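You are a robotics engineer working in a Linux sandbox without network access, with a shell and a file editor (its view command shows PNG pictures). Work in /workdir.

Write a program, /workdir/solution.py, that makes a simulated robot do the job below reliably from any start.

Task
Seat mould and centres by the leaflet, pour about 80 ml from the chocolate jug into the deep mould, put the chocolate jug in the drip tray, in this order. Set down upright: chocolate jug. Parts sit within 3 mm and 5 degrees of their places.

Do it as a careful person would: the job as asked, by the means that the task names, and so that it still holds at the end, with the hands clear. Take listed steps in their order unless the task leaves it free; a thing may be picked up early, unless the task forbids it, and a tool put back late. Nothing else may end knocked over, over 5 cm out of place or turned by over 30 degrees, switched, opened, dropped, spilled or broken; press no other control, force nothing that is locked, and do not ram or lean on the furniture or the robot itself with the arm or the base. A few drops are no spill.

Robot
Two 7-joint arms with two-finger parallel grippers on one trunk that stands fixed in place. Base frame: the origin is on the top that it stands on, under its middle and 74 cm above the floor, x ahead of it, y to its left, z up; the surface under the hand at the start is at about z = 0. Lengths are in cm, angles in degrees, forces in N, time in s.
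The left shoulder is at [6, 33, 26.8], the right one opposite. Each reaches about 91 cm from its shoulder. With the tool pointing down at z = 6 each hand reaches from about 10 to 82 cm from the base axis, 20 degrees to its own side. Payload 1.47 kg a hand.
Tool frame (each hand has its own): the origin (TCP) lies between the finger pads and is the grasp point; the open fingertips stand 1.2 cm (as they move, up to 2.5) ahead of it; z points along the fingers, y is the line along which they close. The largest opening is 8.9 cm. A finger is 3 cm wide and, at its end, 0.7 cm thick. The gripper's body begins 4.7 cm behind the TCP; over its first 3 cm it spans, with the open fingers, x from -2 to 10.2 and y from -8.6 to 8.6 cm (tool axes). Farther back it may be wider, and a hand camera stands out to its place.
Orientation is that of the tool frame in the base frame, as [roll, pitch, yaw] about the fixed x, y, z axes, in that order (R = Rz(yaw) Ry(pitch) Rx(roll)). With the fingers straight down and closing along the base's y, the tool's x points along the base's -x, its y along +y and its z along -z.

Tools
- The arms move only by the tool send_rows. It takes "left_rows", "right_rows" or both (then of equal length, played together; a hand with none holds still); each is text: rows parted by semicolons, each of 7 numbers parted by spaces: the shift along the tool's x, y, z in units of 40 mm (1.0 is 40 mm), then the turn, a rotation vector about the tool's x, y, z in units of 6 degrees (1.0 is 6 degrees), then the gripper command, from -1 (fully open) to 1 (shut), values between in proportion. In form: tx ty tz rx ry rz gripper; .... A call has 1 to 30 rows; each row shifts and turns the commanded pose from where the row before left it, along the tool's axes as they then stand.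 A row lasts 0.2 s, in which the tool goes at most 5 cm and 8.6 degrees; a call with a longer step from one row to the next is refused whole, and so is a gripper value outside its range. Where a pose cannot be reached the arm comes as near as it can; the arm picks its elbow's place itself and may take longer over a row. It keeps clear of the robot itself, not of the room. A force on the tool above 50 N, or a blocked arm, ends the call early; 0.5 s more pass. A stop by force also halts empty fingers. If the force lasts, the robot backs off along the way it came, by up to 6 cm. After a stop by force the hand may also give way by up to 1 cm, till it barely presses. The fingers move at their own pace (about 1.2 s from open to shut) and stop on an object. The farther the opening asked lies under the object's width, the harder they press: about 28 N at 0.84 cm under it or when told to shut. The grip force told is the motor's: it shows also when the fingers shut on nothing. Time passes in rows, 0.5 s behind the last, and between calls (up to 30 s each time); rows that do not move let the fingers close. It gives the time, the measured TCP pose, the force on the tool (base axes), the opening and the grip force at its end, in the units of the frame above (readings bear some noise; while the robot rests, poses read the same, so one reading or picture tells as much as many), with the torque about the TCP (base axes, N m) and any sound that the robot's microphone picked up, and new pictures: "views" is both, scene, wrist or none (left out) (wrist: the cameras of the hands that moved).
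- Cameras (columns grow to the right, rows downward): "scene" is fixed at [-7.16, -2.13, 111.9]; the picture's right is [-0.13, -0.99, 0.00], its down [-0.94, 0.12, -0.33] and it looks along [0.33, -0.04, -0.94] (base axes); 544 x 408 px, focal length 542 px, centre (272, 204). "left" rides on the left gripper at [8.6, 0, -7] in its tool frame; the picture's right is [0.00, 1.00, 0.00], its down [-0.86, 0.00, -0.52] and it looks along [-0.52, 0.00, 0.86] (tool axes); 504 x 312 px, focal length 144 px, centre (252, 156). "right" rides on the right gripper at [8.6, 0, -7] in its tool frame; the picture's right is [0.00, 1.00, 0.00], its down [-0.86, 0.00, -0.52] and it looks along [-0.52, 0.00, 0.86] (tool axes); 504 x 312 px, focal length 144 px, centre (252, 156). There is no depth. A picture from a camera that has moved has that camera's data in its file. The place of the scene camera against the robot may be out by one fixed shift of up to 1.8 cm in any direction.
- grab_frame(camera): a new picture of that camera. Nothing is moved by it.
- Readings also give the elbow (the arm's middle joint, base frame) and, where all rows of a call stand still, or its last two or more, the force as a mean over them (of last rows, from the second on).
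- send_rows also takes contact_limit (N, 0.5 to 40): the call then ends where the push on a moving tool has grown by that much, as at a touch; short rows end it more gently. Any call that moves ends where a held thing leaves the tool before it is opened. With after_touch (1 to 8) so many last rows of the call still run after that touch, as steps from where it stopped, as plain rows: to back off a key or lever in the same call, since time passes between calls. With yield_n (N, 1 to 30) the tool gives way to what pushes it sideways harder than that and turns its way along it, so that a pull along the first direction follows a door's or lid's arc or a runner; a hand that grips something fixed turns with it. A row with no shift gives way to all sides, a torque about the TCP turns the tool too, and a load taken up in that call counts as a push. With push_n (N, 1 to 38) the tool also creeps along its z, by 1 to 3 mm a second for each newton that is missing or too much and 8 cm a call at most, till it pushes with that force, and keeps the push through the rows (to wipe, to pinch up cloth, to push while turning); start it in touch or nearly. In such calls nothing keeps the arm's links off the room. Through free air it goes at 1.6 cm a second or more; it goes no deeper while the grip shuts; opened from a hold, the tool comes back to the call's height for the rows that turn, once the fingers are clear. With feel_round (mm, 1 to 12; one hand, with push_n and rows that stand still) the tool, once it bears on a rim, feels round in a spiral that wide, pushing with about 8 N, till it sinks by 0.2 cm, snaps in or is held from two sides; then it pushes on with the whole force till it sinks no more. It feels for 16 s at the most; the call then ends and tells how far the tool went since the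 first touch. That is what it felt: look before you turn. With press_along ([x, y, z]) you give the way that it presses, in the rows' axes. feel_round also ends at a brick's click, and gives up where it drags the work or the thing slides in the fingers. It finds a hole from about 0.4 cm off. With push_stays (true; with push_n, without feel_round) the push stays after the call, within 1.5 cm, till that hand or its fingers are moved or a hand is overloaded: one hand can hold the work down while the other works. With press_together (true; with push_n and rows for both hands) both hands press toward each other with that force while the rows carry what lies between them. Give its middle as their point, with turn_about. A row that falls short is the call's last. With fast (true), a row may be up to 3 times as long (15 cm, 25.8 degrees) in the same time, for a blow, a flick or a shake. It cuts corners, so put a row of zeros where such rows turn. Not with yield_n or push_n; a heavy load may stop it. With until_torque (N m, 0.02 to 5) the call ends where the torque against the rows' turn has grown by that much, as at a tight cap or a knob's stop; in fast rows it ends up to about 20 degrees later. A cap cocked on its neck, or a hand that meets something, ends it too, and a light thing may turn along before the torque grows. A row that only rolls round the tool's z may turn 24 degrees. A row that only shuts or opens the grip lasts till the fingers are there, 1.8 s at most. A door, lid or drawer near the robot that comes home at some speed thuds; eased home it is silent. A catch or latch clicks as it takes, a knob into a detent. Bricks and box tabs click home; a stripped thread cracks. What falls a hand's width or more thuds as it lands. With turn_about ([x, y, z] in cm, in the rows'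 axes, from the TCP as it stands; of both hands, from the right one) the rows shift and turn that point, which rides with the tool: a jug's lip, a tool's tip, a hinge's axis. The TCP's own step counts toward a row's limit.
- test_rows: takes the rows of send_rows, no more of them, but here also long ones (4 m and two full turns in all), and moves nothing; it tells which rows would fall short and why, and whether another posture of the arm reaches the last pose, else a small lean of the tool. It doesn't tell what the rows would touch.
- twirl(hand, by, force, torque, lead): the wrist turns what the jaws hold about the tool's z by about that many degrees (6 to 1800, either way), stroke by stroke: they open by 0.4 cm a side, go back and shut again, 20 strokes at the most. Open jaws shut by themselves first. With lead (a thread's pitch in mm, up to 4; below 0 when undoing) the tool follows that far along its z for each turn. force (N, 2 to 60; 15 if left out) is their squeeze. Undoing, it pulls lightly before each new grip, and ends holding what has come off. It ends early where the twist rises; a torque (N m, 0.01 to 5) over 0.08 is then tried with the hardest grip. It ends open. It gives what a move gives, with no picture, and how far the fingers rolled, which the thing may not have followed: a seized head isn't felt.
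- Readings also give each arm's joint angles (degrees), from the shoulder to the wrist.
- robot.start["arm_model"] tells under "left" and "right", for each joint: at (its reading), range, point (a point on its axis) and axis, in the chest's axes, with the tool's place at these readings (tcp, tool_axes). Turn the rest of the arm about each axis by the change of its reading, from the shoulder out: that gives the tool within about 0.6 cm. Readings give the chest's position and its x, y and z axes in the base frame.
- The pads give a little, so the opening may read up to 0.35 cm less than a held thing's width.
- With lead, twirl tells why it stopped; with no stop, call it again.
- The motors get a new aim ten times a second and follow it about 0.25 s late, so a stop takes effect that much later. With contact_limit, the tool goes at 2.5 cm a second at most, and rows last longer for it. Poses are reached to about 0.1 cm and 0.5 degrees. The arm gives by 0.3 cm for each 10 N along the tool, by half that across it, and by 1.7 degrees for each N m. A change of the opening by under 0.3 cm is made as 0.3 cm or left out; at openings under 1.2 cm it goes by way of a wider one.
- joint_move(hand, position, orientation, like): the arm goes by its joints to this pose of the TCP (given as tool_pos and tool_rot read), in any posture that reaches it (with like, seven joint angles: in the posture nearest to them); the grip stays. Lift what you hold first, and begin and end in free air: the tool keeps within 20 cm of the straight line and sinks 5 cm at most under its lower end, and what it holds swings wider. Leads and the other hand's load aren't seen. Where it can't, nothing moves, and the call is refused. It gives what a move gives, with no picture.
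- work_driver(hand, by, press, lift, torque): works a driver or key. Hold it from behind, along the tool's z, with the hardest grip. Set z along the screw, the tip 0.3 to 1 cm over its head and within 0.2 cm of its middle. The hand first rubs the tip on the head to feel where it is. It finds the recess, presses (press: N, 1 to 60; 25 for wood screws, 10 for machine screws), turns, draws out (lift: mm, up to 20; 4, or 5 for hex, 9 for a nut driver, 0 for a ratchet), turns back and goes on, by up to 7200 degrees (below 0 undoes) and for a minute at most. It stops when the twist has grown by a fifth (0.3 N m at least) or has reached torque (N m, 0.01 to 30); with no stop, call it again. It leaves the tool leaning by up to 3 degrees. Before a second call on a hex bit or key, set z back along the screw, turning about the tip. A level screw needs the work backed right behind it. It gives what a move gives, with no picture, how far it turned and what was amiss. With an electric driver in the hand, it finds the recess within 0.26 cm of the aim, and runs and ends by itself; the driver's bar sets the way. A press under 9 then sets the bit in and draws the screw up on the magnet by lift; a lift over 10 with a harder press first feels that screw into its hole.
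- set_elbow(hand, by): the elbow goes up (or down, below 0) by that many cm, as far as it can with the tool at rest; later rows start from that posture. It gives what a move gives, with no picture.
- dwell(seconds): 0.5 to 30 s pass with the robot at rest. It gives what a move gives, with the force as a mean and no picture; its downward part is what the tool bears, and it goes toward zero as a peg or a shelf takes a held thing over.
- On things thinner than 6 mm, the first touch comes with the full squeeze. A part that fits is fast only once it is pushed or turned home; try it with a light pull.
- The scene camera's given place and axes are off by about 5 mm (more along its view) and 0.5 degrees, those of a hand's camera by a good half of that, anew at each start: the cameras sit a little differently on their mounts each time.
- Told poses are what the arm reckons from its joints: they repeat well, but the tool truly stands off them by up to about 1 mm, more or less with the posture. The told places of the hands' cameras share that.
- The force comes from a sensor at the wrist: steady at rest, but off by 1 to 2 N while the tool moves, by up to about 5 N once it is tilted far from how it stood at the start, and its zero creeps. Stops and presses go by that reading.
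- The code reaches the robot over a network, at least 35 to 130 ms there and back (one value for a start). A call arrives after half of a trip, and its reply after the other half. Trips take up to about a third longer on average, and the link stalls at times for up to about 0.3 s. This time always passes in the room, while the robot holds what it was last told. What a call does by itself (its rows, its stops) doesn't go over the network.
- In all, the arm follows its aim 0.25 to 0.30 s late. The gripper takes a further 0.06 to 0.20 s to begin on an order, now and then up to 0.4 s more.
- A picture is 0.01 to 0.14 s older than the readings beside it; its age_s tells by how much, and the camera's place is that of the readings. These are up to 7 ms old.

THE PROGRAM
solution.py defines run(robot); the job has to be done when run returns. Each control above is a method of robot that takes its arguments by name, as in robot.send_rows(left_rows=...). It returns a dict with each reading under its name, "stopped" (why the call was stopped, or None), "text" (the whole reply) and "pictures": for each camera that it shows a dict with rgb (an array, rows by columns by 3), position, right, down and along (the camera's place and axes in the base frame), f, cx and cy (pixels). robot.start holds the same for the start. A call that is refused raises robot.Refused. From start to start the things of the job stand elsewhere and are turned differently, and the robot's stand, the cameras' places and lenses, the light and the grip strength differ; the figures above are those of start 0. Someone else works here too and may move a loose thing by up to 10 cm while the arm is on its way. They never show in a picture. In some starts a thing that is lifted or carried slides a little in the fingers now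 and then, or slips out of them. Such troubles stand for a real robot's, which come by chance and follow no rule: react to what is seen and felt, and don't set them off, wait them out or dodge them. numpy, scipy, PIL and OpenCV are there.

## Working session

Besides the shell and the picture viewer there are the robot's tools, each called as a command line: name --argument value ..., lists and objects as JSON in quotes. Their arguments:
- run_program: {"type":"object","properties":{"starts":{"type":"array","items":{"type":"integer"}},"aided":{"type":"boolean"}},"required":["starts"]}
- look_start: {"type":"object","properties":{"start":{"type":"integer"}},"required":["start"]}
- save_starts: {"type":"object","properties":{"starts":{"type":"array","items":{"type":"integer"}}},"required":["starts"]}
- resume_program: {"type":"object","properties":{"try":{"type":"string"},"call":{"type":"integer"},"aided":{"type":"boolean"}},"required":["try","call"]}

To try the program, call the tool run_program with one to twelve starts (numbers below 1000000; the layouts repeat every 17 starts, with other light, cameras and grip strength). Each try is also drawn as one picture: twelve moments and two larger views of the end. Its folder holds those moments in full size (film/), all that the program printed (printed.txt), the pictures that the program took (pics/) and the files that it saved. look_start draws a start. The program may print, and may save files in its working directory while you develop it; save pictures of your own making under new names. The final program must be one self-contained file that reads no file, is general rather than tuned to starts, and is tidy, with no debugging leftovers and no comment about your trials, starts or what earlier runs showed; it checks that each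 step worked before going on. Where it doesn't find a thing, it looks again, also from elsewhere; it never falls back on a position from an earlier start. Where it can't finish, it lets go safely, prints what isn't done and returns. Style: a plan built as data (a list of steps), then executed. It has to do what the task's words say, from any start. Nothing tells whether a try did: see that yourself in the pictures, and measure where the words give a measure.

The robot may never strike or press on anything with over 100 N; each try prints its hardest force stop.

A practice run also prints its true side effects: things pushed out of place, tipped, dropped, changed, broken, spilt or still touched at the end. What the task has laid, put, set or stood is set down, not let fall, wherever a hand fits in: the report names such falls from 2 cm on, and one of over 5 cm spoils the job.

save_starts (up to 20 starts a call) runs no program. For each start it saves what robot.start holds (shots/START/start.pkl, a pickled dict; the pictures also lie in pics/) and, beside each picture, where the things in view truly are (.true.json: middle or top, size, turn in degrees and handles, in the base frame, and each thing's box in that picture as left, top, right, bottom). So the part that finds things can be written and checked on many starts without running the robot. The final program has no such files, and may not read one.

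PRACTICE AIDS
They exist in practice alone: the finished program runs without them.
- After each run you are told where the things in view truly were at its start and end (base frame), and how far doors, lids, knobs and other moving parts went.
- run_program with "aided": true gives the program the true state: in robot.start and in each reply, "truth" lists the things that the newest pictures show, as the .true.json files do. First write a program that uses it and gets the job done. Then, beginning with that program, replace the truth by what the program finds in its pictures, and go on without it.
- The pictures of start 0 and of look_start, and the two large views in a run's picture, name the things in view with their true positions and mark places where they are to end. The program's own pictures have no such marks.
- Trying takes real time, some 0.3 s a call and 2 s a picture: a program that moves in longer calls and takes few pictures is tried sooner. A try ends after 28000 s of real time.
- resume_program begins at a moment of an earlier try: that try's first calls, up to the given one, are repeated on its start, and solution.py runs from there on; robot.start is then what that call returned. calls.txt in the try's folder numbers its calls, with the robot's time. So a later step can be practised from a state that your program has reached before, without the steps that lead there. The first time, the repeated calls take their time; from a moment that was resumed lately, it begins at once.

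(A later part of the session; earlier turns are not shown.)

```bash
cd /workdir && cat src/40_arms.py
```

```text
# ---------------------------------------------------------------- the arms

TRAVEL_ROOM = 1.0
HOVER = 4.0
MOST_EFFORT = 3.0
STEADY, GENTLE, SLOW, CREEP = (2.0, 6.0), (1.0, 4.0), (0.45, 1.2), (0.18, 1.0)  # cm and degrees a row


def as_path(poses):
    """Poses as the lines (x, y, z, heading, pitch) of an array."""
    path = np.array([[*pose.pos, pose.heading, pose.pitch] for pose in poses])
    path[:, 3] = np.unwrap(path[:, 3], period=360)
    return path


def paced(path, pace):
    """The poses along a path in equal steps of at most pace = (cm, degrees), without its start."""
    steps = np.diff(path, axis=0)
    marks = np.cumsum([0, *np.maximum(length(steps[:, :3]) / pace[0], length(steps[:, 3:]) / pace[1]) + 1e-6])
    stops = np.linspace(0, marks[-1], int(marks[-1]) + 2)[1:]
    lines = np.stack([np.interp(stops, marks, column) for column in path.T], 1)
    return [Pose(line[:3], *line[3:]) for line in lines]


def frames_of(poses):
    return [pose.frame for pose in poses]


def detours(start, goal):
    """Lists of poses by which to go from one pose to another: directly, then up, across and down."""
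    yield [start, goal]
    top = max(start.pos[2], goal.pos[2])
    for height in [top] + [height for height in (10, 15, 23, 37) if height > top + 1]:
        raised = [replace(pose, pos=at_height(pose.pos, height)) for pose in (start, goal) if height > pose.pos[2] + 0.5]
        if raised:
            yield [start, *raised, goal]


class Arm:
    """One arm with its hand and camera."""

    def __init__(self, rig, hand):
        self.rig, self.hand = rig, hand
        self.model = Kinematics(rig.robot.start, hand)
        self.camera = Camera()
        self.asked = FULL_OPENING
        self.held, self.hold, self.origin = None, None, None
        self.home = Pose(self.model.shoulder * Y + (48, 0, 37), 0.0, 10.0)
        postures = self.model.postures(self.home.frame)
        self.parked = np.concatenate([self.model.links(postures[[self.model.strain(postures).argmin()]])[0],
                                      self.home.frame.out(grid([0], [-5, 5], [-3, -10]))])

    # What the arm knows

    def reading(self, name):
        return self.rig.readings[f"{self.hand}_{name}"]

    @property
    def frame(self):
        rot = Rotation.from_euler("xyz", self.reading("tool_rot"), degrees=True).as_matrix()
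        return Frame(np.array(self.reading("tool_pos")), rot)

    @property
    def pose(self):
        return Pose.of(self.frame)

    @property
    def posture(self):
        return np.array(self.reading("joint angles"))

    @property
    def gripping(self):
        return self.reading("opening") > 1.2 and self.reading("grasp_force") > 0.4

    def azimuth(self, point):
        return bearing(point - self.model.shoulder)

    def twist(self, pose):
        return wrap(pose.heading - self.azimuth(pose.pos))

    def unhandiness(self, point):
        return abs(apart(point, self.model.shoulder) - 45) / 25 + 0.4 * (self is not self.rig.active)

    # What it could do

    def room(self, frames, opening=None, touching=()):
        """The least gap round the hand: as it is, with what it holds, or else empty at that opening."""
        spheres = hand_spheres(self.asked if opening is None else opening)
        if self.held and opening is None:
            load = self.hold.out(np.concatenate([part.skin(0.8) for part in self.held.parts]))
            spheres = np.concatenate([spheres, np.pad(load, ((0, 0), (0, 1)))])
        points = np.array([frame.out(spheres[:, :3]) for frame in frames])
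        return (self.rig.gaps(points, (self.held, *touching)) - spheres[:, 3]).min()

    def link_room(self, postures):
        """The least gap round the arm in each of some postures, also from the other arm at its home."""
        links = self.model.links(postures)
        between = length(links[..., None, :] - self.rig.other(self).parked).min(-1) - LINK_RADIUS
        return np.minimum(self.rig.gaps(links, (self.held,)), between).min(-1) - LINK_RADIUS

    def easiest(self, pose, near=None):
        """The easiest posture for a pose that keeps the arm clear, and its effort: infinite if there is none."""
        postures = self.model.postures(pose.frame)
        efforts = self.model.strain(postures)
        postures, efforts = postures[efforts < MOST_EFFORT], efforts[efforts < MOST_EFFORT]
        if not len(postures):
            return None, np.inf
        room = self.link_room(postures)
        efforts = np.where(room > 0.5, efforts + ramp(room, 3.0, 0.5), np.inf)
        best = (efforts + (0 if near is None else (abs(postures - near).max(1) / 200) ** 2)).argmin()
        return postures[best], efforts[best]

    def effort(self, *poses):
        """How awkward the worst of some poses is for this arm."""
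        worst = 0.0
        for pose in poses:
            worst = max(worst, self.easiest(pose)[1]) if worst < np.inf else worst
        return worst

    def toil(self, pose, opening, touching=(), least=0.03):
        """How awkward and how tight it is to come down on a pose with the empty hand; infinite if it cannot be done."""
        room = self.room(frames_of([pose.raised(by) for by in (0, 1.5, HOVER)]), opening, touching)
        return self.effort(pose, pose.raised(HOVER)) + 1.5 * ramp(room, 0.9, 0) if room > least else np.inf

    def can_follow(self, poses, posture=None):
        """Whether rows through these poses keep the joints off their ends and the arm off everything."""
        postures = self.model.track(self.posture if posture is None else posture, frames_of(poses))
        return (self.model.slack(postures).min() > 4 and abs(np.diff(postures, axis=0)).max(initial=0) < 30
                and self.model.strain(postures).max() < MOST_EFFORT + 2 and self.link_room(postures).min() > 0)

    def can_swing(self, a, b):
        """Whether, between two postures, the arm keeps clear, the tool near its straight way and a jug level."""
        postures = np.linspace(a, b, int(abs(a - b).max() / 2) + 3)
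        frames = self.model.tools(postures)
        places = np.array([frame.pos for frame in frames])
        stray = length(places - np.linspace(places[0], places[-1], len(places))).max()
        if self.held and self.held.name == "jug" and max((frame @ self.hold).tilt for frame in frames) > 20:
            return False
        return (stray < 17 and places[:, 2].min() > places[[0, -1], 2].min() - 4
                and self.link_room(postures).min() > min(0.0, self.link_room(a[None])[0] - 0.1)
                and self.room(frames) >= min(TRAVEL_ROOM, self.room([frames[0], frames[-1]]) - 0.1))

    # Moving in rows

    def rows(self, poses):
        frames = [self.frame] + frames_of(poses)
        steps = [a.inverse() @ b for a, b in zip(frames, frames[1:])]
        return [[*step.pos / 4, *Rotation.from_matrix(step.rot).as_rotvec(degrees=True) / 6] for step in steps]

    def send(self, rows, **options):
        grip = 1 - 2 * self.asked / FULL_OPENING
        text = "; ".join(" ".join(f"{value:.5f}" for value in (*row, grip)) for row in rows)
        return self.rig.call("send_rows", **{f"{self.hand}_rows": text}, **options)["stopped"]

    def play(self, poses, **options):
        """Goes through poses, one a row, and returns why it stopped early, if it did."""
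        for first in range(0, len(poses), 29):
            stopped = self.send(self.rows(poses[first:first + 29]) + [[0] * 6], **options)
            if stopped:
                return stopped
        return None

    def confirm(self, goal, stopped):
        if stopped or length(self.frame.pos - goal.pos) > 1.0:
            raise Setback(f"the {self.hand} arm did not get through: {stopped or 'it fell short'}")

    def follow(self, path, pace):
        poses = paced(path, pace)
        self.confirm(poses[-1], self.play(poses))

    def line(self, goal, pace=STEADY):
        self.follow(as_path([self.pose, goal]), pace)

    def rise(self, by, pace=STEADY):
        self.line(self.pose.raised(by), pace)

    def feel(self, goal, limit, creep=1.8):
        """Goes down to a pose, the last stretch very slowly, until it meets that force; returns whether it did."""
        start = self.pose
        brink = goal.raised(np.clip(start.pos[2] - goal.pos[2], 0, creep))
        poses = paced(as_path([start, brink]), SLOW) + paced(as_path([brink, goal]), CREEP)
        return bool(self.play(poses, contact_limit=limit))

    def sweep(self, start, goal, bulge=0.0):
        """A path between two poses that bulges to its left by so much, with the hand turning evenly on the arm."""
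        shares = np.linspace(0, 1, 25)[:, None]
        left = unit(np.cross(Z, goal.pos - start.pos))
        points = start.pos + shares * (goal.pos - start.pos) + bulge * np.sin(np.pi * shares) * left
        heading = np.unwrap([self.azimuth(point) for point in points], period=360)
        heading += np.linspace(self.twist(start), self.twist(goal), 25)
        return np.column_stack([points, heading, np.linspace(start.pitch, goal.pitch, 25)])

    def carry(self, goal, pace):
        """Goes to a pose in rows, which keep a load level, by the lowest way that is clear."""
        start = self.pose
        needed = min(TRAVEL_ROOM, self.room([start.frame, goal.frame]) - 0.05)
        bulges = [bulge for bulge in (0, 5, -5, 10, -10, 16, -16, 24, -24) if abs(bulge) <= apart(start.pos, goal.pos)]
        for stops, bulge in itertools.product(detours(start, goal), bulges):
            legs = [self.sweep(a, b, bulge) for a, b in zip(stops, stops[1:])]
            poses = paced(np.concatenate(legs), (1.2, 5.0))
            if self.room(frames_of(poses)) >= needed and self.can_follow(poses):
                for leg in legs:
                    self.follow(leg, pace)
                return
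        raise Blocked(f"the {self.hand} arm finds no clear way to {np.round(goal.pos)}")

    # Moving by the joints

    def swing(self, goal, posture):
        orientation = Rotation.from_matrix(goal.frame.rot).as_euler("xyz", degrees=True)
        reply = self.rig.call("joint_move", hand=self.hand, position=goal.pos.tolist(),
                              orientation=orientation.tolist(), like=posture.tolist())
        self.confirm(goal, reply["stopped"])

    def travel(self, goal):
        """Goes to a pose by its joints, into an easy posture, by the lowest way that is clear."""
        start = self.pose
        *halfway, heading, pitch = self.sweep(start, goal)[12]
        ways = list(detours(start, goal))
        ways += [[start, Pose(at_height(halfway, z), heading, pitch), goal] for z in (15, 25, 37)]
        ways += [[*way, goal] for way in detours(start, self.home)]
        for stops in ways:
            postures = [self.posture]
            for stop in stops[1:]:
                posture, effort = self.easiest(stop, postures[-1])
                if effort == np.inf or not self.can_swing(postures[-1], posture):
                    break
                postures.append(posture)
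            else:
                for stop, posture in zip(stops[1:], postures[1:]):
                    self.swing(stop, posture)
                return
        raise Blocked(f"the {self.hand} arm finds no clear way to {np.round(goal.pos)}")

    def go(self, goal, pace=STEADY):
        """Goes to a pose in free air, for choice in rows with a load and by the joints without."""
        self.rig.give_way_to(self)
        first, second = [lambda: self.travel(goal), lambda: self.carry(goal, pace)][::-1 if self.held else 1]
        try:
            first()
        except Blocked:
            second()
        if self.model.strain(self.posture) > self.easiest(goal)[1] + 0.7:
            with suppress(Blocked):
                self.travel(goal)

    def withdraw(self):
        """Rises until the hand and its load are in free air."""
        poses = [self.pose.raised(by) for by in np.arange(0, 14.0)]
        clear = next((pose for pose in poses if self.room([pose.frame]) > TRAVEL_ROOM + 0.3), poses[4])
        if clear is not poses[0]:
            self.line(clear, GENTLE)

    def go_home(self):
        if length(self.frame.pos - self.home.pos) > 1:
            try:
                self.travel(self.home)
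            except Blocked:
                self.carry(self.home, STEADY)

    # The hand and its camera

    def grip(self, opening):
        if opening != self.asked:
            self.asked = opening
            self.send([[0] * 6])

    def take(self, thing):
        """Notes that a thing rides with the hand, as it now stands to it."""
        if thing is not self.held:
            self.origin = self.pose
        self.held, self.hold = thing, self.frame.inverse() @ thing.frame

    def let_go(self, opening):
        self.held = None
        self.grip(opening)

    def look(self):
        picture = self.rig.call("grab_frame", camera=self.hand)["pictures"][self.hand]
        return View(picture, self.camera, self.frame, self.reading("opening"))


class Rig:
    """The robot, its latest readings and the things round it."""

    def __init__(self, robot):
        self.robot, self.readings = robot, dict(robot.start)
        self.arms = [Arm(self, "left"), Arm(self, "right")]
        self.active, self.chosen = None, Counter()
        self.things = []
        self.fixtures = [Thing("trunk", ORIGIN, TRUNK)]
        self.fixtures += [Thing("arm base", Frame.level(at_height(arm.model.shoulder, 0), 0), ARM_BASE)
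                          for arm in self.arms]

    def call(self, control, **arguments):
        try:
            reply = getattr(self.robot, control)(**arguments)
        except self.robot.Refused as refusal:
            raise Blocked(f"{control} was refused: {refusal}") from None
        self.readings.update(reply)
        for arm in self.arms:
            if arm.held:
                arm.held.frame = arm.frame @ arm.hold
        return reply

    def gaps(self, points, touching=()):
        """How far points are from the table, the fixtures and all things but those that may be touched."""
        gaps = np.full(points.shape[:-1], np.inf) if TABLE in touching else points[..., 2]
        low, high = points.reshape(-1, 3).min(0), points.reshape(-1, 3).max(0)
        for thing in self.things + self.fixtures:
            near = length(thing.frame.pos - np.clip(thing.frame.pos, low, high)) < thing.radius + 10
            if near and thing not in touching:
                gaps = np.minimum(gaps, thing.distance(points))
        return gaps

    def other(self, arm):
        return self.arms[arm is self.arms[0]]

    def give_way_to(self, arm):
        """Sends the other arm home before this one works."""
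        self.other(arm).go_home()
        self.active = arm

    def observe(self, point, distance, heading=None, pitch=10.0, arms=None):
        """Looks at a point from about that distance, heading and pitch; at pitch 10 straight from above."""
        options = []
        for arm, farther, turned, tipped in itertools.product(arms or self.arms, (0, 6, 14), range(-180, 180, 20),
                                                              (0, -15, 15, 30)):
            facing = turned + (arm.azimuth(point) if heading is None else heading)
            pose = pose_with(CAMERA_PLACE + (distance + farther) * SIGHT_LINE, point, facing, pitch + tipped)
            cost = farther / 3 + abs(tipped) / 10 + abs(turned) / (150 if heading is None else 40)
            options.append((cost + arm.unhandiness(point), arm, pose))
        feasible = ((arm, pose) for _, arm, pose in sorted(options, key=lambda option: option[0])
                    if arm.room([pose.frame]) > TRAVEL_ROOM + 0.5 and arm.effort(pose) < 1.6)
        for arm, pose in itertools.islice(feasible, 6):
            with suppress(Blocked):
                arm.go(pose)
                return arm.look()
        raise Blocked(f"no hand can look at {np.round(point)}")

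    def choose(self, options):
        """The cheapest of some (cost, arm, pose, ...); one that was chosen before counts as dearer each time."""
        def key(option):
            _, arm, pose = option[:3]
            return arm.hand, *np.round([*pose.pos / 2, pose.heading % 360 / 30, pose.pitch / 10])

        options = [option for option in options if option[0] < np.inf]
        if not options:
            return None
        best = min(options, key=lambda option: option[0] + 0.6 * self.chosen[key(option)])
        self.chosen[key(best)] += 1
        return best[1:]
```

```bash
cd /workdir && cat src/50_bench.py src/55_handling.py src/60_mould.py
```

```text
# ---------------------------------------------------------------- what is on the table

OVERLOOKS = ((48, 33, 0, 10), (46, 12, -15, -12), (62, 14, -10, 30))  # x, y, heading and pitch of the left hand
LEAST_SUPPORT = {"carrier": 0.7, "board": 0.6, "tray": 0.55, "mould": 0.45, "jug": 0.6}
SEATED = Frame.level(CARRIER.high * Z, 0)  # the mould, in the carrier's axes


def seat(cavity):
    """Where the middle of a centre belongs, in the mould's axes."""
    pocket = CAVITIES[cavity]
    return np.array([pocket.x, pocket.y, pocket.low - CENTRE.low])


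class Bench(Rig):
    """The robot with all that it has found and done."""

    def __init__(self, robot):
        super().__init__(robot)
        self.table, self.recipe, self.views = None, [], []
        self.seated, self.mould_in_doubt = {}, False
        self.first_fill = None

    def __getitem__(self, name):
        return next(thing for thing in self.things if thing.name == name)

    @property
    def centres(self):
        return [thing for thing in self.things if thing.name in LOOKS]

    def screens(self, thing):
        """The things that may hide part of a thing."""
        return [other for other in self.things if other is not thing and other.name in ("mould", "jug", *LOOKS)
                and other.distance(thing.frame.pos) < thing.radius + 5]

    def floor(self, points):
        """The height of what a centre would stand on."""
        heights = np.zeros(points.shape[:-1])
        for name, part in (("board", BOARD), ("carrier", CARRIER), ("mould", replace(MOULD, high=CAVITY.high))):
            frame = self[name].frame
            heights = np.where(flat_distance([part], frame.into(points)) < 0, frame.pos[2] + part.high, heights)
        in_cavity = flat_distance(CAVITIES.values(), self["mould"].frame.into(points)) < 0
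        return heights - in_cavity * (CAVITY.high - CAVITY.low)

    def free_places(self, near, clearance, but=None):
        """Places on the bare table with so much room round them, the nearest first."""
        points = grid(range(12, 80, 3), range(-60, 61, 3), [0.0])
        inside = flat_distance(self.table.parts, self.table.frame.into(points)) < -clearance - 2
        points = points[inside & (self.gaps(points + 0.5 * Z, (TABLE, but)) > clearance)]
        return points[length(points - at_height(near, 0)).argsort()]

    # Looking for things

    def overview(self):
        views = []
        for arm in self.arms:
            for x, y, heading, pitch in OVERLOOKS:
                side = arm.model.side
                with suppress(Blocked):
                    arm.go(Pose(np.array([x, side * y, arm.home.pos[2]]), side * heading, pitch))
                    views.append(arm.look())
        return views

    def lookouts(self, distance, near):
        """Views of one part of the table after another."""
        points = grid(range(14, 100, 22), range(-55, 56, 22), [0.0])
        points = points[self.table.distance(points) < 1]
        for point in points[length(points - near).argsort()]:
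            with suppress(Blocked):
                yield self.observe(point, distance)

    def find(self, name, views):
        """Where on the table a thing is; while some views do not show it, more are taken from elsewhere."""
        views, lookouts = list(views), self.lookouts(42, self.table.frame.pos)
        while True:
            chart = Chart(views[-8:])
            frame = spot(name, chart, self.table.distance(chart.points) < 0.01)
            if frame:
                return frame
            views.append(next(lookouts, None))
            if views[-1] is None:
                raise Setback(f"the {name} is nowhere to be seen")

    def measure(self, thing, views, ways=LEVEL, reaches=(6, 3, 2)):
        """Corrects a thing's frame from some views and returns whether they bear it out."""
        found = fit(SHAPES[thing.name], thing.frame, views, ways, reaches, self.screens(thing))
        if found.support < LEAST_SUPPORT[thing.name] or found.count < 30:
            return False
        thing.frame = found.frame
        return True

    def locate(self, name, distance=22.0):
        """Looks at a thing from above, wherever it has got to, measures it and returns the view."""
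        thing = self[name]
        for farther in (0, 0, 12, None, 0):
            if farther is None:
                self.move(thing, self.find(name, self.overview()))
                continue
            aim = at_height(thing.frame.pos, SIGNS[name].height)
            view = self.observe(aim, distance + farther)
            frame = spot(name, Chart.around([view], aim, 28, 0.4))
            if frame:
                self.move(thing, frame)
                ways = FREE if name == "mould" else LEVEL
                if apart(frame.pos, aim) < 4 and self.measure(thing, [view], ways, (8, 5, 3, 2)):
                    return view
        raise Setback(f"the {name} cannot be made out")

    @staticmethod
    def move(thing, frame):
        """Notes a rough new place; all but the jug look the same when turned half round."""
        yaw = thing.frame.yaw + wrap(frame.yaw - thing.frame.yaw, 360 if thing.name == "jug" else 180)
        thing.frame = Frame.level(at_height(frame.pos, thing.frame.pos[2]), yaw)

    # Keeping count of the centres

    def notice_centres(self, chart):
        """Adds the centres that a chart newly shows, forgets loose ones that it lacks, and returns its blobs."""
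        allowed = self.table.distance(chart.points) < 0.01
        for thing in self.things + self.fixtures:
            if thing.name not in (*LOOKS, "board", "carrier", "tray", "mould"):
                allowed &= thing.distance(chart.points + 2 * Z) > (3.0 if thing.name == "jug" else 0.6)
        blobs = list(chart.centres(allowed))
        unseen = chart.points[np.isnan(chart.layer(green, 2.0))]
        for centre in self.centres:
            place = at_height(centre.frame.pos, 0)
            in_view = (length(place - chart.points.mean((0, 1))) < 0.3 * chart.step * len(chart.points)
                       and length(unseen - place).min(initial=9) > 1.5)
            there = any(kind == centre.name and apart(blob, place) < 2.0 for kind, blob in blobs)
            if in_view and not there and centre not in self.seated.values():
                self.things.remove(centre)
        for kind, blob in blobs:
            if all(apart(blob, centre.frame.pos) > 2.2 + 0.6 * (kind == centre.name) for centre in self.centres):
                self.things.append(Thing(kind, Frame.level(at_height(blob, self.floor(blob) + 1), 0), (CENTRE,)))
        return blobs

    def loose_centre(self, kind):
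        """The unseated centre of a kind that is nearest to the mould; if none is known, the table is searched."""
        mould = self["mould"].frame.pos
        lookouts = self.lookouts(26, mould)
        while True:
            loose = [centre for centre in self.centres if centre.name == kind and centre not in self.seated.values()]
            if loose:
                return min(loose, key=lambda centre: apart(centre.frame.pos, mould))
            view = next(lookouts, None)
            if view is None:
                raise Setback(f"no {kind} centre is left to be seen")
            self.notice_centres(Chart.around([view], view.frame.pos, 20, 0.3))

    def refit(self, centre, views):
        """Fits a centre again at the height and in the attitude that it is thought to have."""
        shape = SHAPES["standing centre" if centre.frame.tilt < 3 else "centre"]
        return fit(shape, centre.frame, views, sliding(centre.frame), (4, 2.5, 2), self.screens(centre))

    def study(self, centre):
        """Finds out exactly where and how a centre stands or lies, and returns the views that show it."""
        view = self.observe(centre.frame.pos, 17)
        blobs = self.notice_centres(Chart.around([view], centre.frame.pos, 14, 0.25))
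        blobs = [blob for kind, blob in blobs if kind == centre.name and apart(blob, centre.frame.pos) < 2.0]
        if not blobs:
            self.things = [thing for thing in self.things if thing is not centre]
            raise Setback(f"the {centre.name} centre is no longer where it was")
        blob = min(blobs, key=lambda blob: apart(blob, centre.frame.pos))
        floors = self.floor(blob + 2.0 * toward(np.arange(0, 360, 30)))
        centre.frame = Frame.level(at_height(blob, self.floor(blob) + 1), 0)
        standing = self.refit(centre, [view])
        lying = max((fit(SHAPES["centre"], frame, [view], ROLLING, (3, 2)) for frame in lying_at(centre.frame.pos)),
                    key=lambda found: found.support)
        if standing.support > max(0.7, lying.support + 0.1) and np.ptp(floors) < 0.1:
            centre.frame = standing.frame
            return [view]

        views = [view]
        for turned in (0, 90):
            along = bearing(lying.frame.rot[:, 2]) + turned
            heading = self.active.azimuth(blob) + wrap(along - self.active.azimuth(blob), 180)
            with suppress(Blocked):
                views.append(self.observe(centre.frame.pos, 16, heading, 45))
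        best = max((fit(SHAPES["centre"], frame, views, ROUND, (4, 3, 2, 2), self.screens(centre))
                    for frame in (standing.frame, *lying_at(lying.frame.pos))), key=lambda found: found.support)
        if best.support < 0.55:
            raise Setback(f"the {centre.name} centre cannot be made out")
        place, axis = best.frame.pos, best.frame.rot[:, 2] * np.sign(best.frame.rot[2, 2])
        lean, rest = np.degrees(np.arccos(axis[2])), self.floor(place) + 1
        if abs(place[2] - rest) < 0.4 and lean < 10:
            centre.frame = Frame.level(at_height(place, rest), 0)
            centre.frame = self.refit(centre, views).frame
        elif abs(place[2] - rest) < 0.4 and lean > 78:
            centre.frame = leaning(at_height(place, rest), bearing(axis), 90)
        else:
            centre.frame = leaning(place, bearing(axis), lean)
        return views


def leaning(place, heading, lean):
    return Frame(place, turn(Z, heading) @ turn(Y, lean))


def lying_at(place):
    return [leaning(place, heading, 90) for heading in range(0, 180, 30)]


def survey(bench):
    """Finds the table, a wall by it and everything on it."""
    views = [arm.look() for arm in bench.arms]
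    for arm in bench.arms:
        arm.go_home()
    views += bench.overview()
    chart = Chart(views)
    bench.table = chart.table()
    bench.fixtures = [thing for thing in bench.fixtures if thing.name != "wall"] + list(chart.walls(bench.table))
    bench.things = []
    for name in SIGNS:
        bench.things.append(Thing(name, bench.find(name, views), PARTS[name]))
    bench["leaflet"].frame @= SHEET_LEAN
    mould = bench["mould"]
    bench.things.append(Thing("rest", mould.frame, (MOULD_REST,)))
    mould.frame @= Frame.level(MOULD_REST.high * Z, 0)
    bench.notice_centres(Chart(views, step=0.4))
    bench.views = views


def calibrate_camera(bench, arm):
    """Learns how a camera sits on its hand by looking at the carrier from three sides."""
    carrier = bench["carrier"]
    views = [bench.observe(carrier.frame.pos, distance, arm.azimuth(carrier.frame.pos) + twist, pitch, [arm])
             for twist, distance, pitch in ((-90, 25, 10), (0, 21, 25), (90, 25, 10))]
    bench.move(carrier, bench.find("carrier", views))
    found = calibrate(SHAPES["carrier"], carrier.frame, views)
    if found.support < 0.85:
        arm.camera.error = np.zeros(6)
        raise Setback("the carrier's outline is not clear")
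    carrier.frame = found.frame
    bench.views += views


def study_leaflet(bench):
    sheet, views = bench["leaflet"].frame, []
    bench.measure(bench["board"], bench.views)
    for aim, distance, turned in (((6, 17, 0), 30, 0), ((8, 21, 0), 24, 20), ((0, 10, 0), 26, -20)):
        views.append(bench.observe(sheet.out(aim), distance, sheet.yaw + 90 + turned, 55))
        for some in (views[-1:], views):
            with suppress(Setback):
                bench.recipe = read_leaflet(some, sheet)
                return
    bench["leaflet"].frame = bench.find("leaflet", bench.overview()) @ SHEET_LEAN
    raise Setback("the leaflet cannot be read")
# ---------------------------------------------------------------- handling any thing

CARRYING_HEIGHT = 4.2  # of a load's underside: just clear of the centres
OPENINGS = {"mould": 5.6, "jug": FULL_OPENING, **dict.fromkeys(LOOKS, 3.4)}


def underside(thing, frame):
    return min(frame.out(part.skin(0.4))[:, 2].min() for part in thing.parts)


def holding_at(frame, hold):
    """The pose in which a hand with some hold has its load at a frame."""
    return Pose.of(frame @ hold.inverse())


def aloft(arm, pose):
    """The pose straight above another in which the load is at carrying height."""
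    return pose.raised(max(CARRYING_HEIGHT - underside(arm.held, pose.frame @ arm.hold), 1.5))


def check_grip(arm):
    if not arm.gripping:
        raise Setback(f"the {arm.held.name} is not in the {arm.hand} hand")


def lift(arm):
    arm.line(aloft(arm, arm.pose), GENTLE)
    check_grip(arm)


def bring(arm, pose):
    """Takes the load to carrying height above a pose."""
    arm.go(aloft(arm, pose), STEADY if arm.held.name in LOOKS else GENTLE)
    check_grip(arm)


def lower(arm, pose, force=4.0):
    """Lowers the load until it is borne, which has to be at about that pose."""
    light = arm.held.name in LOOKS
    touched = arm.feel(pose.raised(-0.03 if light else -0.6), force)
    if arm.frame.pos[2] > pose.pos[2] + 0.7 or not (touched or light):
        raise Setback(f"the {arm.held.name} did not come to rest where it should")


def set_down(arm, pose):
    bring(arm, pose)
    lower(arm, pose)
    arm.let_go(OPENINGS[arm.held.name])
    arm.withdraw()


def recover(bench):
    """After a setback: puts what is still held back where it came from and frees the hands."""
    for arm in bench.arms:
        thing = arm.held
        if thing and arm.gripping:
            with suppress(Setback):
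                arm.withdraw()
                set_down(arm, arm.origin)
        if arm.held and arm.gripping:
            with suppress(Setback):
                arm.feel(arm.pose.raised(-underside(thing, thing.frame) - 0.3), 3.0)
        with suppress(Setback):
            if arm.held:
                arm.let_go(OPENINGS[thing.name])
                rest = bench.floor(thing.frame.pos) + 1 if thing.name in LOOKS else 0.0
                thing.frame = Frame.level(at_height(thing.frame.pos, rest), thing.frame.yaw)
            arm.withdraw()
# ---------------------------------------------------------------- the mould


def mould_grip(mould, turned, pitch):
    """Astride the two long dividers, just short of the middle, with the fingertips on the cavities' floor."""
    heading, slant = mould.yaw + turned, np.radians(pitch)
    height = CAVITY.low + 0.55 * np.cos(slant) + FINGER_WIDTH / 2 * np.sin(slant)
    place = mould.out(height * Z - 2.15 * toward(turned))
    return pose_with((0, 0, fingertip(OPENINGS["mould"]) - 0.55), place, heading, pitch)


def mould_seat(bench, turned):
    return bench["carrier"].frame @ SEATED @ Frame.level(np.zeros(3), turned)


def mould_is_seated(bench, view):
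    mould = bench["mould"]
    if not bench.measure(bench["carrier"], [view]):
        return False
    off = mould_seat(bench, 0).inverse() @ mould.frame
    if apart(off.pos, (0, 0)) > 0.22 or abs(off.pos[2]) > 0.35 or abs(wrap(off.yaw, 180)) > 2 or off.tilt > 2:
        return False
    mould.frame = Frame.level(at_height(mould.frame.pos, CARRIER.high), mould.frame.yaw)
    return True


def mould_ways(bench):
    mould = bench["mould"]
    touching = (mould, bench["carrier"], bench["rest"], TABLE)
    for arm, turned, pitch in itertools.product(bench.arms, (0, 180), (0, 10, 20)):
        grip = mould_grip(mould.frame, turned, pitch)
        toil = arm.toil(grip, OPENINGS["mould"], touching) + pitch / 12
        for seat_turned in (0, 180) if toil < np.inf else ():
            goal = mould_grip(mould_seat(bench, seat_turned), turned, pitch)
            twisting = abs(arm.twist(goal) - arm.twist(grip)) / 100
            yield toil + arm.toil(goal, OPENINGS["mould"], touching) + twisting, arm, grip, turned, seat_turned


def measure_hold(bench, arm, ways):
    """Looks how the mould or the jug sits in the hand and returns the view."""
    view = arm.look()
    if not bench.measure(arm.held, [view], ways, (8, 5, 3, 2)):
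        raise Setback(f"the {arm.held.name} does not sit in the hand as it should")
    arm.take(arm.held)
    return view


def seat_mould(bench):
    mould = bench["mould"]
    if mould_is_seated(bench, bench.locate("mould")):
        return
    bench.locate("carrier", 26)
    way = bench.choose(mould_ways(bench))
    if not way:
        raise Setback("the mould is out of reach")
    arm, grip, turned, seat_turned = way
    arm.grip(OPENINGS["mould"])
    arm.go(grip.raised(HOVER + 1))
    expected = mould.frame
    if not bench.measure(mould, [arm.look()]) or apart(mould.frame.pos, expected.pos) > 0.6:
        raise Setback("the mould has moved")
    grip = mould_grip(mould.frame, turned, grip.pitch)
    if not arm.feel(grip.raised(-0.5), 3.0, 2.4) or arm.frame.pos[2] > grip.pos[2] + 0.5:
        raise Setback("the fingers did not find the cavities' floor")
    arm.rise(0.22, CREEP)
    arm.grip(0.0)
    arm.take(mould)
    lift(arm)
    measure_hold(bench, arm, FREE)

    seat_frame = mould_seat(bench, seat_turned)
    bring(arm, holding_at(seat_frame, arm.hold))
    arm.line(holding_at(seat_frame, arm.hold).raised(1.6), GENTLE)
    measure_hold(bench, arm, FREE)
    lower(arm, holding_at(seat_frame, arm.hold), 7.0)
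    arm.let_go(OPENINGS["mould"])
    arm.rise(HOVER, GENTLE)
    if not mould_is_seated(bench, bench.locate("mould")):
        raise Setback("the mould does not sit squarely on the carrier")
```

```bash
cd /workdir && cat src/62_centres.py src/64_jug.py src/90_plan.py; cat dev/log.py
```

```text
# ---------------------------------------------------------------- the centres

PINCH, RELEASE = 1.9, 2.7  # openings: a light grip that leaves no dent, and one that just frees a centre
TIPS = fingertip(PINCH)
HELD_STANDING = np.array([0.0, 0.0, TIPS + 0.3])  # held by its top, so that the fingers stay above the dividers
SEAT_TOLERANCE = 0.16


def seat_miss(bench, centre, cavity):
    """How far a centre is from its place; infinite unless it stands."""
    miss = length(bench["mould"].frame.into(centre.frame.pos) - seat(cavity))
    return miss if centre.frame.tilt < 3 else np.inf


def deliveries(bench, centre, cavity):
    """Ways of taking a standing centre straight to its cavity."""
    mould = bench["mould"]
    for arm in bench.arms:
        goals = []
        for turned in (90, 270, 0, 180):
            goal = pose_with(HELD_STANDING, mould.frame.out(seat(cavity)), mould.frame.yaw + turned)
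            toil = arm.toil(goal, RELEASE, (centre, mould, bench["carrier"])) + 2.0 * (turned % 180 == 0)
            goals.append((toil, arm.twist(goal), turned))
        for turned in range(0, 360, 15) if min(goals)[0] < np.inf else ():
            grip = pose_with(HELD_STANDING, centre.frame.pos, mould.frame.yaw + turned)
            onward, seat_turned = min((toil + abs(twist - arm.twist(grip)) / 200, way) for toil, twist, way in goals)
            toil = arm.toil(grip, OPENINGS[centre.name], (centre,))
            yield toil + onward + 0.4 * (arm is not bench.active), arm, grip, seat_turned


def pick_centre(bench, arm, centre, grip):
    """Grips a centre, looking before and after, and lifts it."""
    arm.grip(OPENINGS[centre.name])
    arm.go(grip.raised(HOVER))
    found = bench.refit(centre, [arm.look()])
    shift = found.frame.pos - centre.frame.pos
    if found.support < 0.5 or length(shift) > 0.5:
        raise Setback(f"the {centre.name} centre is no longer where it was")
    centre.frame = found.frame
    if arm.feel(grip.moved(shift), 3.0):
        raise Setback(f"a finger met something by the {centre.name} centre")
    arm.grip(PINCH)
    arm.take(centre)
    check_grip(arm)
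    see_centre_in_hand(bench, arm, 0.6)
    lift(arm)


def see_centre_in_hand(bench, arm, leeway):
    centre, view = arm.held, arm.look()
    found = bench.refit(centre, [view])
    if found.support < 0.4 or length(found.frame.pos - centre.frame.pos) > leeway:
        raise Setback(f"the {centre.name} centre has slid in the fingers")
    centre.frame = found.frame
    arm.take(centre)
    return view


def deliver(bench, centre, cavity, arm, grip, turned):
    """Sets a standing centre into its cavity and measures where it stands there."""
    mould = bench["mould"]

    def goal():
        return pose_with(arm.hold.pos, mould.frame.out(seat(cavity)), mould.frame.yaw + turned)

    pick_centre(bench, arm, centre, grip)
    bring(arm, goal())
    check_mould(bench, see_centre_in_hand(bench, arm, 0.2))
    lower(arm, goal(), 3.0)
    arm.let_go(RELEASE)
    arm.rise(HOVER, GENTLE)
    view = arm.look()
    check_mould(bench, view)
    centre.frame = Frame.level(at_height(centre.frame.pos, mould.frame.out(seat(cavity))[2]), 0)
    found = bench.refit(centre, [view])
    if found.support < 0.55:
        raise Setback(f"the {centre.name} centre does not stand in its cavity")
    centre.frame = found.frame


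def check_mould(bench, view):
    mould = bench["mould"]
    before = mould.frame
    if not bench.measure(mould, [view], LEVEL, (4, 2)) or apart(mould.frame.pos, before.pos) > 0.5:
        mould.frame, bench.mould_in_doubt = before, True
        raise Setback("the mould is not where it was")


def restaging_grips(centre):
    """Grips (cost, pose, pitch) after which a centre, set down at that pitch, stands or else lies as before."""
    axis, lean = centre.frame.rot[:, 2], centre.frame.tilt

    def grip(heading, pitch, depth, slide=0.0):
        return pose_with((slide, 0, TIPS - depth), centre.frame.pos, heading, pitch)

    if lean < 60:
        for heading in range(0, 360, 15) if lean < 3 else (bearing(axis), bearing(axis) + 180):
            righting = np.degrees(np.arctan2(axis @ toward(heading), axis[2]))
            for pitch, depth in itertools.product((0, -12, 12, -24, 24, 36), (0.2, -0.3)):
                yield abs(pitch) / 30 - depth, grip(heading, pitch, depth), np.clip(pitch + righting, -20, 60)
    if lean >= 60:
        for heading in (bearing(axis), bearing(axis) + 180):
            rise = wrap(np.degrees(np.arctan2(axis[2], axis @ toward(heading))), 180)
            for pitch, depth in ((-10, 0.55), (-10, 0.35), (0, 0.55)):
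                upright = pitch + 90 - rise
                if upright < 92:
                    yield upright / 90 - depth, grip(heading, pitch, depth, -0.6), min(upright, 66)
    if lean >= 3:
        for turned, pitch, depth in itertools.product(range(0, 360, 90), (0, -15, 15), (0.5, 0.0, -0.35)):
            if turned % 180 or depth > 0 or lean < 60:
                yield 5 + abs(pitch) / 20 - depth, grip(bearing(axis) + turned, pitch, depth), pitch


def resting_pose(bench, arm, thing, hold, pitch, clearance, twists):
    """A pose in which a hand sets its load down on a handy free place nearby, or None."""
    places = [place for place in bench.free_places(thing.frame.pos, clearance, thing)
              if 32 < apart(place, arm.model.shoulder) < 60]
    for place, twist in itertools.product(places[:60:2], twists):
        pose = pose_with(hold.pos, place, arm.azimuth(place) + twist, pitch)
        pose = pose.raised(-underside(thing, pose.frame @ hold))
        opening = OPENINGS[thing.name]
        if (arm.room([pose.frame], opening, (thing, TABLE)) > TRAVEL_ROOM
                and arm.toil(pose, opening, (thing,)) < 2.8):
            return pose
    return None


def restage(bench, centre):
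    """Moves a centre that cannot be delivered as it is to a free place, and stands it up if the grip allows."""
    ways = [(cost + arm.toil(grip, OPENINGS[centre.name], (centre,)), arm, grip, pitch)
            for cost, grip, pitch in restaging_grips(centre) for arm in bench.arms]
    for _ in range(12):
        way = bench.choose(ways)
        if not way:
            break
        arm, grip, pitch = way
        hold = grip.frame.inverse() @ centre.frame
        goal = resting_pose(bench, arm, centre, hold, pitch, 4.5, (0, 30, -30, 60, -60))
        if goal:
            pick_centre(bench, arm, centre, grip)
            set_down(arm, goal)
            return
        ways = [way for way in ways if way[1] is not arm or way[3] != pitch]
    raise Setback(f"the {centre.name} centre cannot be gripped where it is")


def seat_centre(bench, kind, cavity):
    if bench.mould_in_doubt:
        refind_mould(bench)
    centre = bench.loose_centre(kind)
    bench.study(centre)
    for _ in range(6):
        way = centre.frame.tilt < 3 and bench.choose(deliveries(bench, centre, cavity))
        if way:
            deliver(bench, centre, cavity, *way)
        else:
            restage(bench, centre)
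            bench.study(centre)
        if seat_miss(bench, centre, cavity) < SEAT_TOLERANCE:
            bench.seated[cavity] = centre
            return
    raise Setback(f"the {kind} centre does not come to stand in its place")


def refind_mould(bench):
    """Finds the mould anew, with the centres that are in it."""
    mould = bench["mould"]
    view = bench.locate("mould")
    if not (mould_is_seated(bench, view) or mould_is_seated(bench, bench.locate("carrier", 26))):
        seat_mould(bench)
    for cavity, centre in bench.seated.items():
        centre.frame = Frame.level(mould.frame.out(seat(cavity)), 0)
    bench.mould_in_doubt = False


def check_centres(bench):
    """Looks at the filled mould from two sides and seats again any centre that has left its place."""
    refind_mould(bench)
    mould = bench["mould"]
    views = [bench.observe(mould.frame.pos + 2 * Z, 18, mould.frame.yaw + turned, 25) for turned in (90, 270)]
    if not bench.measure(mould, views):
        raise Setback("the mould cannot be made out")
    astray = []
    for cavity, kind in bench.recipe:
        centre = bench.seated.get(cavity)
        found = centre and bench.refit(centre, views)
        if found and found.support > 0.5:
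            centre.frame = found.frame
        if not found or found.support <= 0.5 or seat_miss(bench, centre, cavity) > SEAT_TOLERANCE + 0.07:
            astray.append((cavity, kind))
    for cavity, kind in astray:
        bench.seated.pop(cavity, None)
        seat_centre(bench, kind, cavity)
    if astray:
        raise Setback("some centres had to be seated again")
# ---------------------------------------------------------------- the jug

GRIP_HEIGHT = 6.5
LIP = np.array([2.82 + SPOUT_LENGTH, 0.0, JUG.high])
JUG_AREA = np.pi * JUG_BORE ** 2
CLINGING = 3.0  # what stays in a tilted jug beyond the level of its lip
TRAY_LEEWAY = Prism(5.0, 3.0, -1.0, 1.0, 0.8)  # where on the tray's floor the jug's axis may stand


def kept_at(tilt):
    """How much chocolate stays in the jug at a tilt."""
    across = np.linspace(-JUG_BORE, JUG_BORE, 200)
    depths = np.maximum(JUG.high - JUG_FLOOR - (JUG_BORE - across) * np.tan(np.radians(tilt)), 0)
    return CLINGING + np.trapezoid(2 * depths * np.sqrt(JUG_BORE ** 2 - across ** 2), across)


def tilt_keeping(amount):
    return brentq(lambda tilt: kept_at(tilt) - amount, 1, 89.9) if amount > kept_at(89.9) else 96.0


def jug_grip(jug, turned, pitch):
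    return Pose(jug.out(GRIP_HEIGHT * Z), jug.yaw + turned, pitch)


def pouring_poses(bench, hold, heading, tilts):
    """Poses that tilt the jug with its lip over the mould's middle, as low as the centres allow."""
    spheres, poses = hand_spheres(2 * JUG.corner), []
    for tilt in tilts:
        rot = turn(Z, heading) @ turn(Y, tilt)
        jug = Frame(bench["mould"].frame.pos - rot @ LIP, rot)
        pose = holding_at(jug, hold)
        lowest = min(underside(bench["jug"], jug), (pose.frame.out(spheres[:, :3])[:, 2] - spheres[:, 3]).min())
        poses.append(pose.raised(CARRYING_HEIGHT - lowest))
    return poses


def pouring_ways(bench, arm, hold):
    for twist in range(-120, 121, 20):
        heading = arm.azimuth(bench["mould"].frame.pos) + twist
        poses = pouring_poses(bench, hold, heading, (0, 30, 60, 90))
        if arm.room(frames_of(poses), 2 * JUG.corner, (bench["jug"],)) > 0.8:
            posture, effort = arm.easiest(poses[0])
            if effort < np.inf and arm.can_follow(paced(as_path(poses), STEADY), posture):
                yield max(effort, arm.effort(poses[-1])) + abs(twist) / 200, arm, poses[0], heading


def tray_ways(bench, arm, hold):
    tray = bench["tray"].frame
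    outward = arm.azimuth(tray.pos)
    for twist, short in itertools.product(range(-150, 151, 30), (0, 1.0, 1.8, 2.5, 3.2)):
        heading = outward + twist
        axis = tray.pos + 0.9 * toward(heading) - short * toward(outward)
        if TRAY_LEEWAY.distance(tray.into(axis)) < 0:
            pose = holding_at(Frame.level(at_height(axis, TRAY_FLOOR), heading), hold)
            yield arm.toil(pose, FULL_OPENING, (bench["jug"],), 0.5) + short / 2, arm, pose


def least_cost(ways):
    return min((way[0] for way in ways), default=np.inf)


def grip_jug(bench, arm, turned, pitch):
    """Grips the jug round its body, looking before and after, and lifts it."""
    jug = bench["jug"]
    arm.grip(FULL_OPENING)
    arm.go(jug_grip(jug.frame, turned, pitch).raised(7))
    for height in (0.0, None):
        expected = jug.frame
        if not bench.measure(jug, [arm.look()]) or apart(jug.frame.pos, expected.pos) > 1.0:
            raise Setback("the jug has moved")
        if arm.feel(jug_grip(jug.frame, turned, pitch), 3.0, height or 0.5):
            raise Setback("a finger met something by the jug")
    arm.grip(0.0)
    arm.take(jug)
    check_grip(arm)
    measure_hold(bench, arm, LEVEL)
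    lift(arm)


def jug_grips(bench, slants):
    """Every (cost, arm, grip, turned) by which the jug can be gripped at one of some (turned, pitch)."""
    for arm, (turned, pitch) in itertools.product(bench.arms, slants):
        grip = jug_grip(bench["jug"].frame, turned, pitch)
        toil = arm.toil(grip, FULL_OPENING, (), 0.3) + arm.effort(grip.raised(7)) / 4
        if toil < np.inf:
            yield toil, arm, grip, turned


ANY_SLANT = tuple(itertools.product((0, 180, 30, -30, 150, 210), (0, 20, 35)))
POURING_SLANTS = ((0, 35), (0, 45), (0, 55))


def turn_jug(bench):
    """Stands the jug on a free place with its handle toward the arm."""
    jug = bench["jug"]
    ways = list(jug_grips(bench, ANY_SLANT))
    for _ in ways:
        arm, grip, turned = bench.choose(ways)
        hold = grip.frame.inverse() @ jug.frame
        goal = resting_pose(bench, arm, jug, hold, grip.pitch, 7.5, turned + np.array([0, 30, -30, 60, -60]))
        if goal:
            grip_jug(bench, arm, turned, grip.pitch)
            set_down(arm, goal)
            return
    raise Setback("the jug cannot be gripped where it is")


def take_jug(bench, slants, onward):
    """Picks the jug up with a grip for which onward(arm, hold) is cheap; turns it first if there is none."""
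    for _ in range(3):
        bench.locate("jug", 16)
        jug = bench["jug"].frame
        way = bench.choose((toil + onward(arm, grip.frame.inverse() @ jug), arm, grip, turned)
                           for toil, arm, grip, turned in jug_grips(bench, slants))
        if way:
            arm, grip, turned = way
            grip_jug(bench, arm, turned, grip.pitch)
            return arm
        turn_jug(bench)
    raise Setback("there is no fit grip on the jug")


def gauge(bench, arm):
    """How much chocolate is in the jug that a hand holds upright; None if no surface shows."""
    bench.call("dwell", seconds=2.0)
    views = [measure_hold(bench, arm, FREE[[0, 1, 2, 5]]), arm.look()]
    level, clearness = np.mean([chocolate_level(view, arm.held.frame) for view in views], 0)
    return JUG_AREA * max(level - JUG_FLOOR, 0) if clearness > 0.13 else None


def pour(bench, amount):
    """Pours by tilting the jug just so far that the rest stays in, gauges that rest, and tops up if need be."""
    if bench.mould_in_doubt:
        refind_mould(bench)
    arm = take_jug(bench, POURING_SLANTS, lambda arm, hold: least_cost(pouring_ways(bench, arm, hold))
                   + min(least_cost(tray_ways(bench, arm, hold)), 4))
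    way = bench.choose(pouring_ways(bench, arm, arm.hold))
    if not way:
        raise Setback("the jug cannot be tilted over the mould")
    _, upright, heading = way
    arm.go(upright, GENTLE)
    fill, surplus = gauge(bench, arm), 0.0
    if bench.first_fill is None:
        if fill is None:
            raise Setback("no chocolate shows in the jug")
        bench.first_fill = fill
    rest = max(bench.first_fill - amount, 0)
    for _ in range(4):
        if fill is None or fill < rest + 3.5:
            print(f"poured about {bench.first_fill - (fill or 0):.0f} ml")
            return
        check_mould(bench, arm.look())
        tilt = tilt_keeping(rest + 1.0 - surplus)
        onset = min(tilt_keeping(fill), tilt) - 8
        rising, running = (as_path(pouring_poses(bench, arm.hold, heading, np.linspace(a, b, 12)))
                           for a, b in ((0, onset), (onset, tilt)))
        arm.line(Pose(rising[0, :3], *rising[0, 3:]), GENTLE)
        arm.follow(rising, GENTLE)
        arm.follow(running, SLOW)
        bench.call("dwell", seconds=12.0)
        arm.follow(running[::-1], GENTLE)
        bench.call("dwell", seconds=2.0)
        arm.follow(rising[::-1], GENTLE)
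        check_grip(arm)
        fill = gauge(bench, arm)
        surplus = (fill or 0) - kept_at(min(tilt, 89.9))
    raise Setback("too little has run out of the jug")


def jug_is_in_tray(bench):
    jug = bench["jug"]
    bench.locate("jug", 16)
    return TRAY_LEEWAY.distance(bench["tray"].frame.into(at_height(jug.frame.pos, 0))) < 0.5


def stand_jug_in_tray(bench):
    arm = next((arm for arm in bench.arms if arm.held), None)
    if arm is None and jug_is_in_tray(bench):
        return
    if arm and least_cost(tray_ways(bench, arm, arm.hold)) == np.inf:
        set_down(arm, arm.origin)
        arm = None
    if arm is None:
        bench.locate("tray", 20)
        arm = take_jug(bench, ANY_SLANT + POURING_SLANTS, lambda arm, hold: least_cost(tray_ways(bench, arm, hold)))
    way = bench.choose(tray_ways(bench, arm, arm.hold))
    if not way:
        raise Setback("the tray is out of reach")
    set_down(arm, way[1])
    if not jug_is_in_tray(bench):
        raise Setback("the jug does not stand in the tray")
# ---------------------------------------------------------------- the plan

AMOUNT = 80.0


@dataclass(frozen=True)
class Step:
    text: str
    action: object
    arguments: tuple = ()
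    attempts: int = 4


def clear_hands(bench):
    for arm in bench.arms:
        arm.withdraw()
        arm.go_home()


def preparation(bench):
    return [Step("find the things on the table", survey),
            *(Step(f"check the {arm.hand} camera", calibrate_camera, (arm,)) for arm in bench.arms),
            Step("read the leaflet", study_leaflet)]


def job(bench):
    return [Step("seat the mould on the carrier", seat_mould, attempts=6),
            *(Step(f"seat a {kind} centre in row {cavity[0] + 1}, place {cavity[1] + 1}", seat_centre, (kind, cavity), 8)
              for cavity, kind in bench.recipe),
            Step("check that all centres are seated", check_centres),
            Step(f"pour {AMOUNT:.0f} ml into the mould", pour, (AMOUNT,), 6),
            Step("stand the jug in the drip tray", stand_jug_in_tray, attempts=6)]


def carry_out(bench, step):
    """Tries a step, freeing the hands after each setback, and returns whether it worked."""
    for _ in range(step.attempts):
        try:
            step.action(bench, *step.arguments)
            return True
        except Setback as setback:
            print(f"{step.text}: {setback}")
            recover(bench)
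    return False


def execute(bench, plan):
    """Carries out steps in their order and returns those that are left undone."""
    return list(itertools.dropwhile(lambda step: carry_out(bench, step), plan))


def run(robot):
    bench = Bench(robot)
    undone = execute(bench, preparation(bench))
    undone = undone + job(bench) if undone else execute(bench, job(bench))
    undone += execute(bench, [Step("take the hands clear", clear_hands)])
    print("Not done: " + "; ".join(step.text for step in undone) if undone else "All done.")
# dev hook: logs calls, fits and truth; does not change behaviour
import pickle as _pk, time as _time, sys as _sys, traceback as _tb
_LOG=open('log.txt','w'); _S=[]; _B={}
np.set_printoptions(suppress=True,precision=2,linewidth=200)
def _log(*a):
    b=_B.get('b'); print(f"{b.readings['t']:6.1f}" if b else '',*a,file=_LOG,flush=True)
_call=Rig.call
def _callw(self,control,**k):
    _B['b']=self; _B['n']=_B.get('n',0)+1
    try: r=_call(self,control,**k)
    except Setback as e: _log('  REFUSED',e); raise
    if r.get('truth') is not None: _B['truth']=r['truth']
    if control!='grab_frame':
        h=k.get('hand') or ('left' if 'left_rows' in k else 'right' if 'right_rows' in k else self.active.hand); a=self.arms[h=='right']; p=a.pose
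        _log(f"  #{_B['n']} {control[:5]} {h[0]} {p.pos} h{wrap(p.heading):.0f} p{p.pitch:.0f} o{a.reading('opening')} g{a.reading('grasp_force')} F{a.reading('contact_force')}",r.get('stopped') or '',r.get('sound') or '',_sys._getframe(3).f_code.co_name if control=='send_rows' else '')
    return r
Rig.call=_callw
_look=Arm.look
def _lookw(self):
    v=_look(self); f=_sys._getframe(1); names=[]
    while f and len(names)<3: names.append(f.f_code.co_name); f=f.f_back
    v.index=len(_S)
    _S.append(dict(tag='<'.join(names),hand=self.hand,rgb=v.rgb,told=(v.told.pos,v.told.rot),focal=v.focal,middle=v.middle,tool=(v.tool.pos,v.tool.rot),opening=v.opening,truth=_B.get('truth'),error=self.camera.error.copy(),table=self.camera.table,things=[(t.name,t.frame.pos,t.frame.rot) for t in self.rig.things]))
    _log(f"  #{_B['n']} look {v.index} {_S[-1]['tag']}")
    return v
Arm.look=_lookw
def _true(name,pos):
    c=[t for t in _B.get('truth') or [] if name in t['name']]
    if not c: return ''
    t=min(c,key=lambda t:apart(t.get('centre',t.get('top')),pos)); p=np.array(t.get('centre',t.get('top')))
    return f"true {p} y{t['yaw']} t{t.get('tilt')} d{(pos-p)[:2]}"
_fit=fit
def fit(shape,frame,views,*a,**k):
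    F=_fit(shape,frame,views,*a,**k); n=next(n for n,s in SHAPES.items() if s is shape); who=_sys._getframe(1).f_code.co_name
    if who!='<genexpr>': _log(f"    fit {n} {[getattr(v,'index',-1) for v in views][-3:]} s{F.support:.2f}/{F.count} {F.frame.pos} y{F.frame.yaw:.1f} t{F.frame.tilt:.1f} moved{F.frame.pos-frame.pos}",_true(n.split()[-1],F.frame.pos))
    return F
def _wrap(name,after=None):
    f=globals()[name]
    def g(*a,**k):
        r=f(*a,**k); _log('   ',name,after(r,*a) if after else r); return r
    globals()[name]=g
_wrap('chocolate_level',lambda r,*a:np.array(r)); _wrap('gauge'); _wrap('seat_miss',lambda r,b,c,cav:f"{r:.2f} {b['mould'].frame.into(c.frame.pos)-seat(cav)}"); _wrap('mould_is_seated'); _wrap('tilt_keeping')
_study=Bench.study
def _studyw(self,c):
    r=_study(self,c); _log('    studied',c.name,c.frame.pos,f'tilt {c.frame.tilt:.0f} axis {bearing(c.frame.rot[:,2]):.0f}',_true(c.name,c.frame.pos),len(self.centres)); return r
Bench.study=_studyw
_co=carry_out
def carry_out(bench,step):
    _B['b']=bench; _log('STEP',step.text,f"(call {_B.get('n',0)})")
    if _B.get('stop') and _B['stop'] in step.text: return False
    return _co(bench,step)
_rec=recover
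def recover(bench):
    _log('SETBACK',_sys.exc_info()[1]); _rec(bench)
_run=run
def run(robot):
    t0=_time.time(); c0=_time.process_time()
    try: _run(robot)
    finally:
        _pk.dump(_S,open('S.pkl','wb')); print(f"real {_time.time()-t0:.0f} cpu {_time.process_time()-c0:.0f} pics {len(_S)}")
```

```bash
cd /workdir && sed -i 's/^CLINGING = 3.0/CLINGING = 6.0/' src/64_jug.py && cat build.sh && ./build.sh dev/log.py && ls runs | tail -5
```

```text
#!/bin/bash
cd /workdir
python3 - "$@" <<'P'
import sys,glob
parts=[open(f).read().strip('\n') for f in sorted(glob.glob('src/*.py'))]
open('sol.py','w').write('\n\n\n'.join(parts)+'\n')
parts+=[open(f).read().strip('\n') for f in sys.argv[1:]]
open('solution.py','w').write('\n\n\n'.join(parts)+'\n')
P
python3 -m py_compile solution.py
014_start209
015_start226
015_start229
016_start226
016_start229
```

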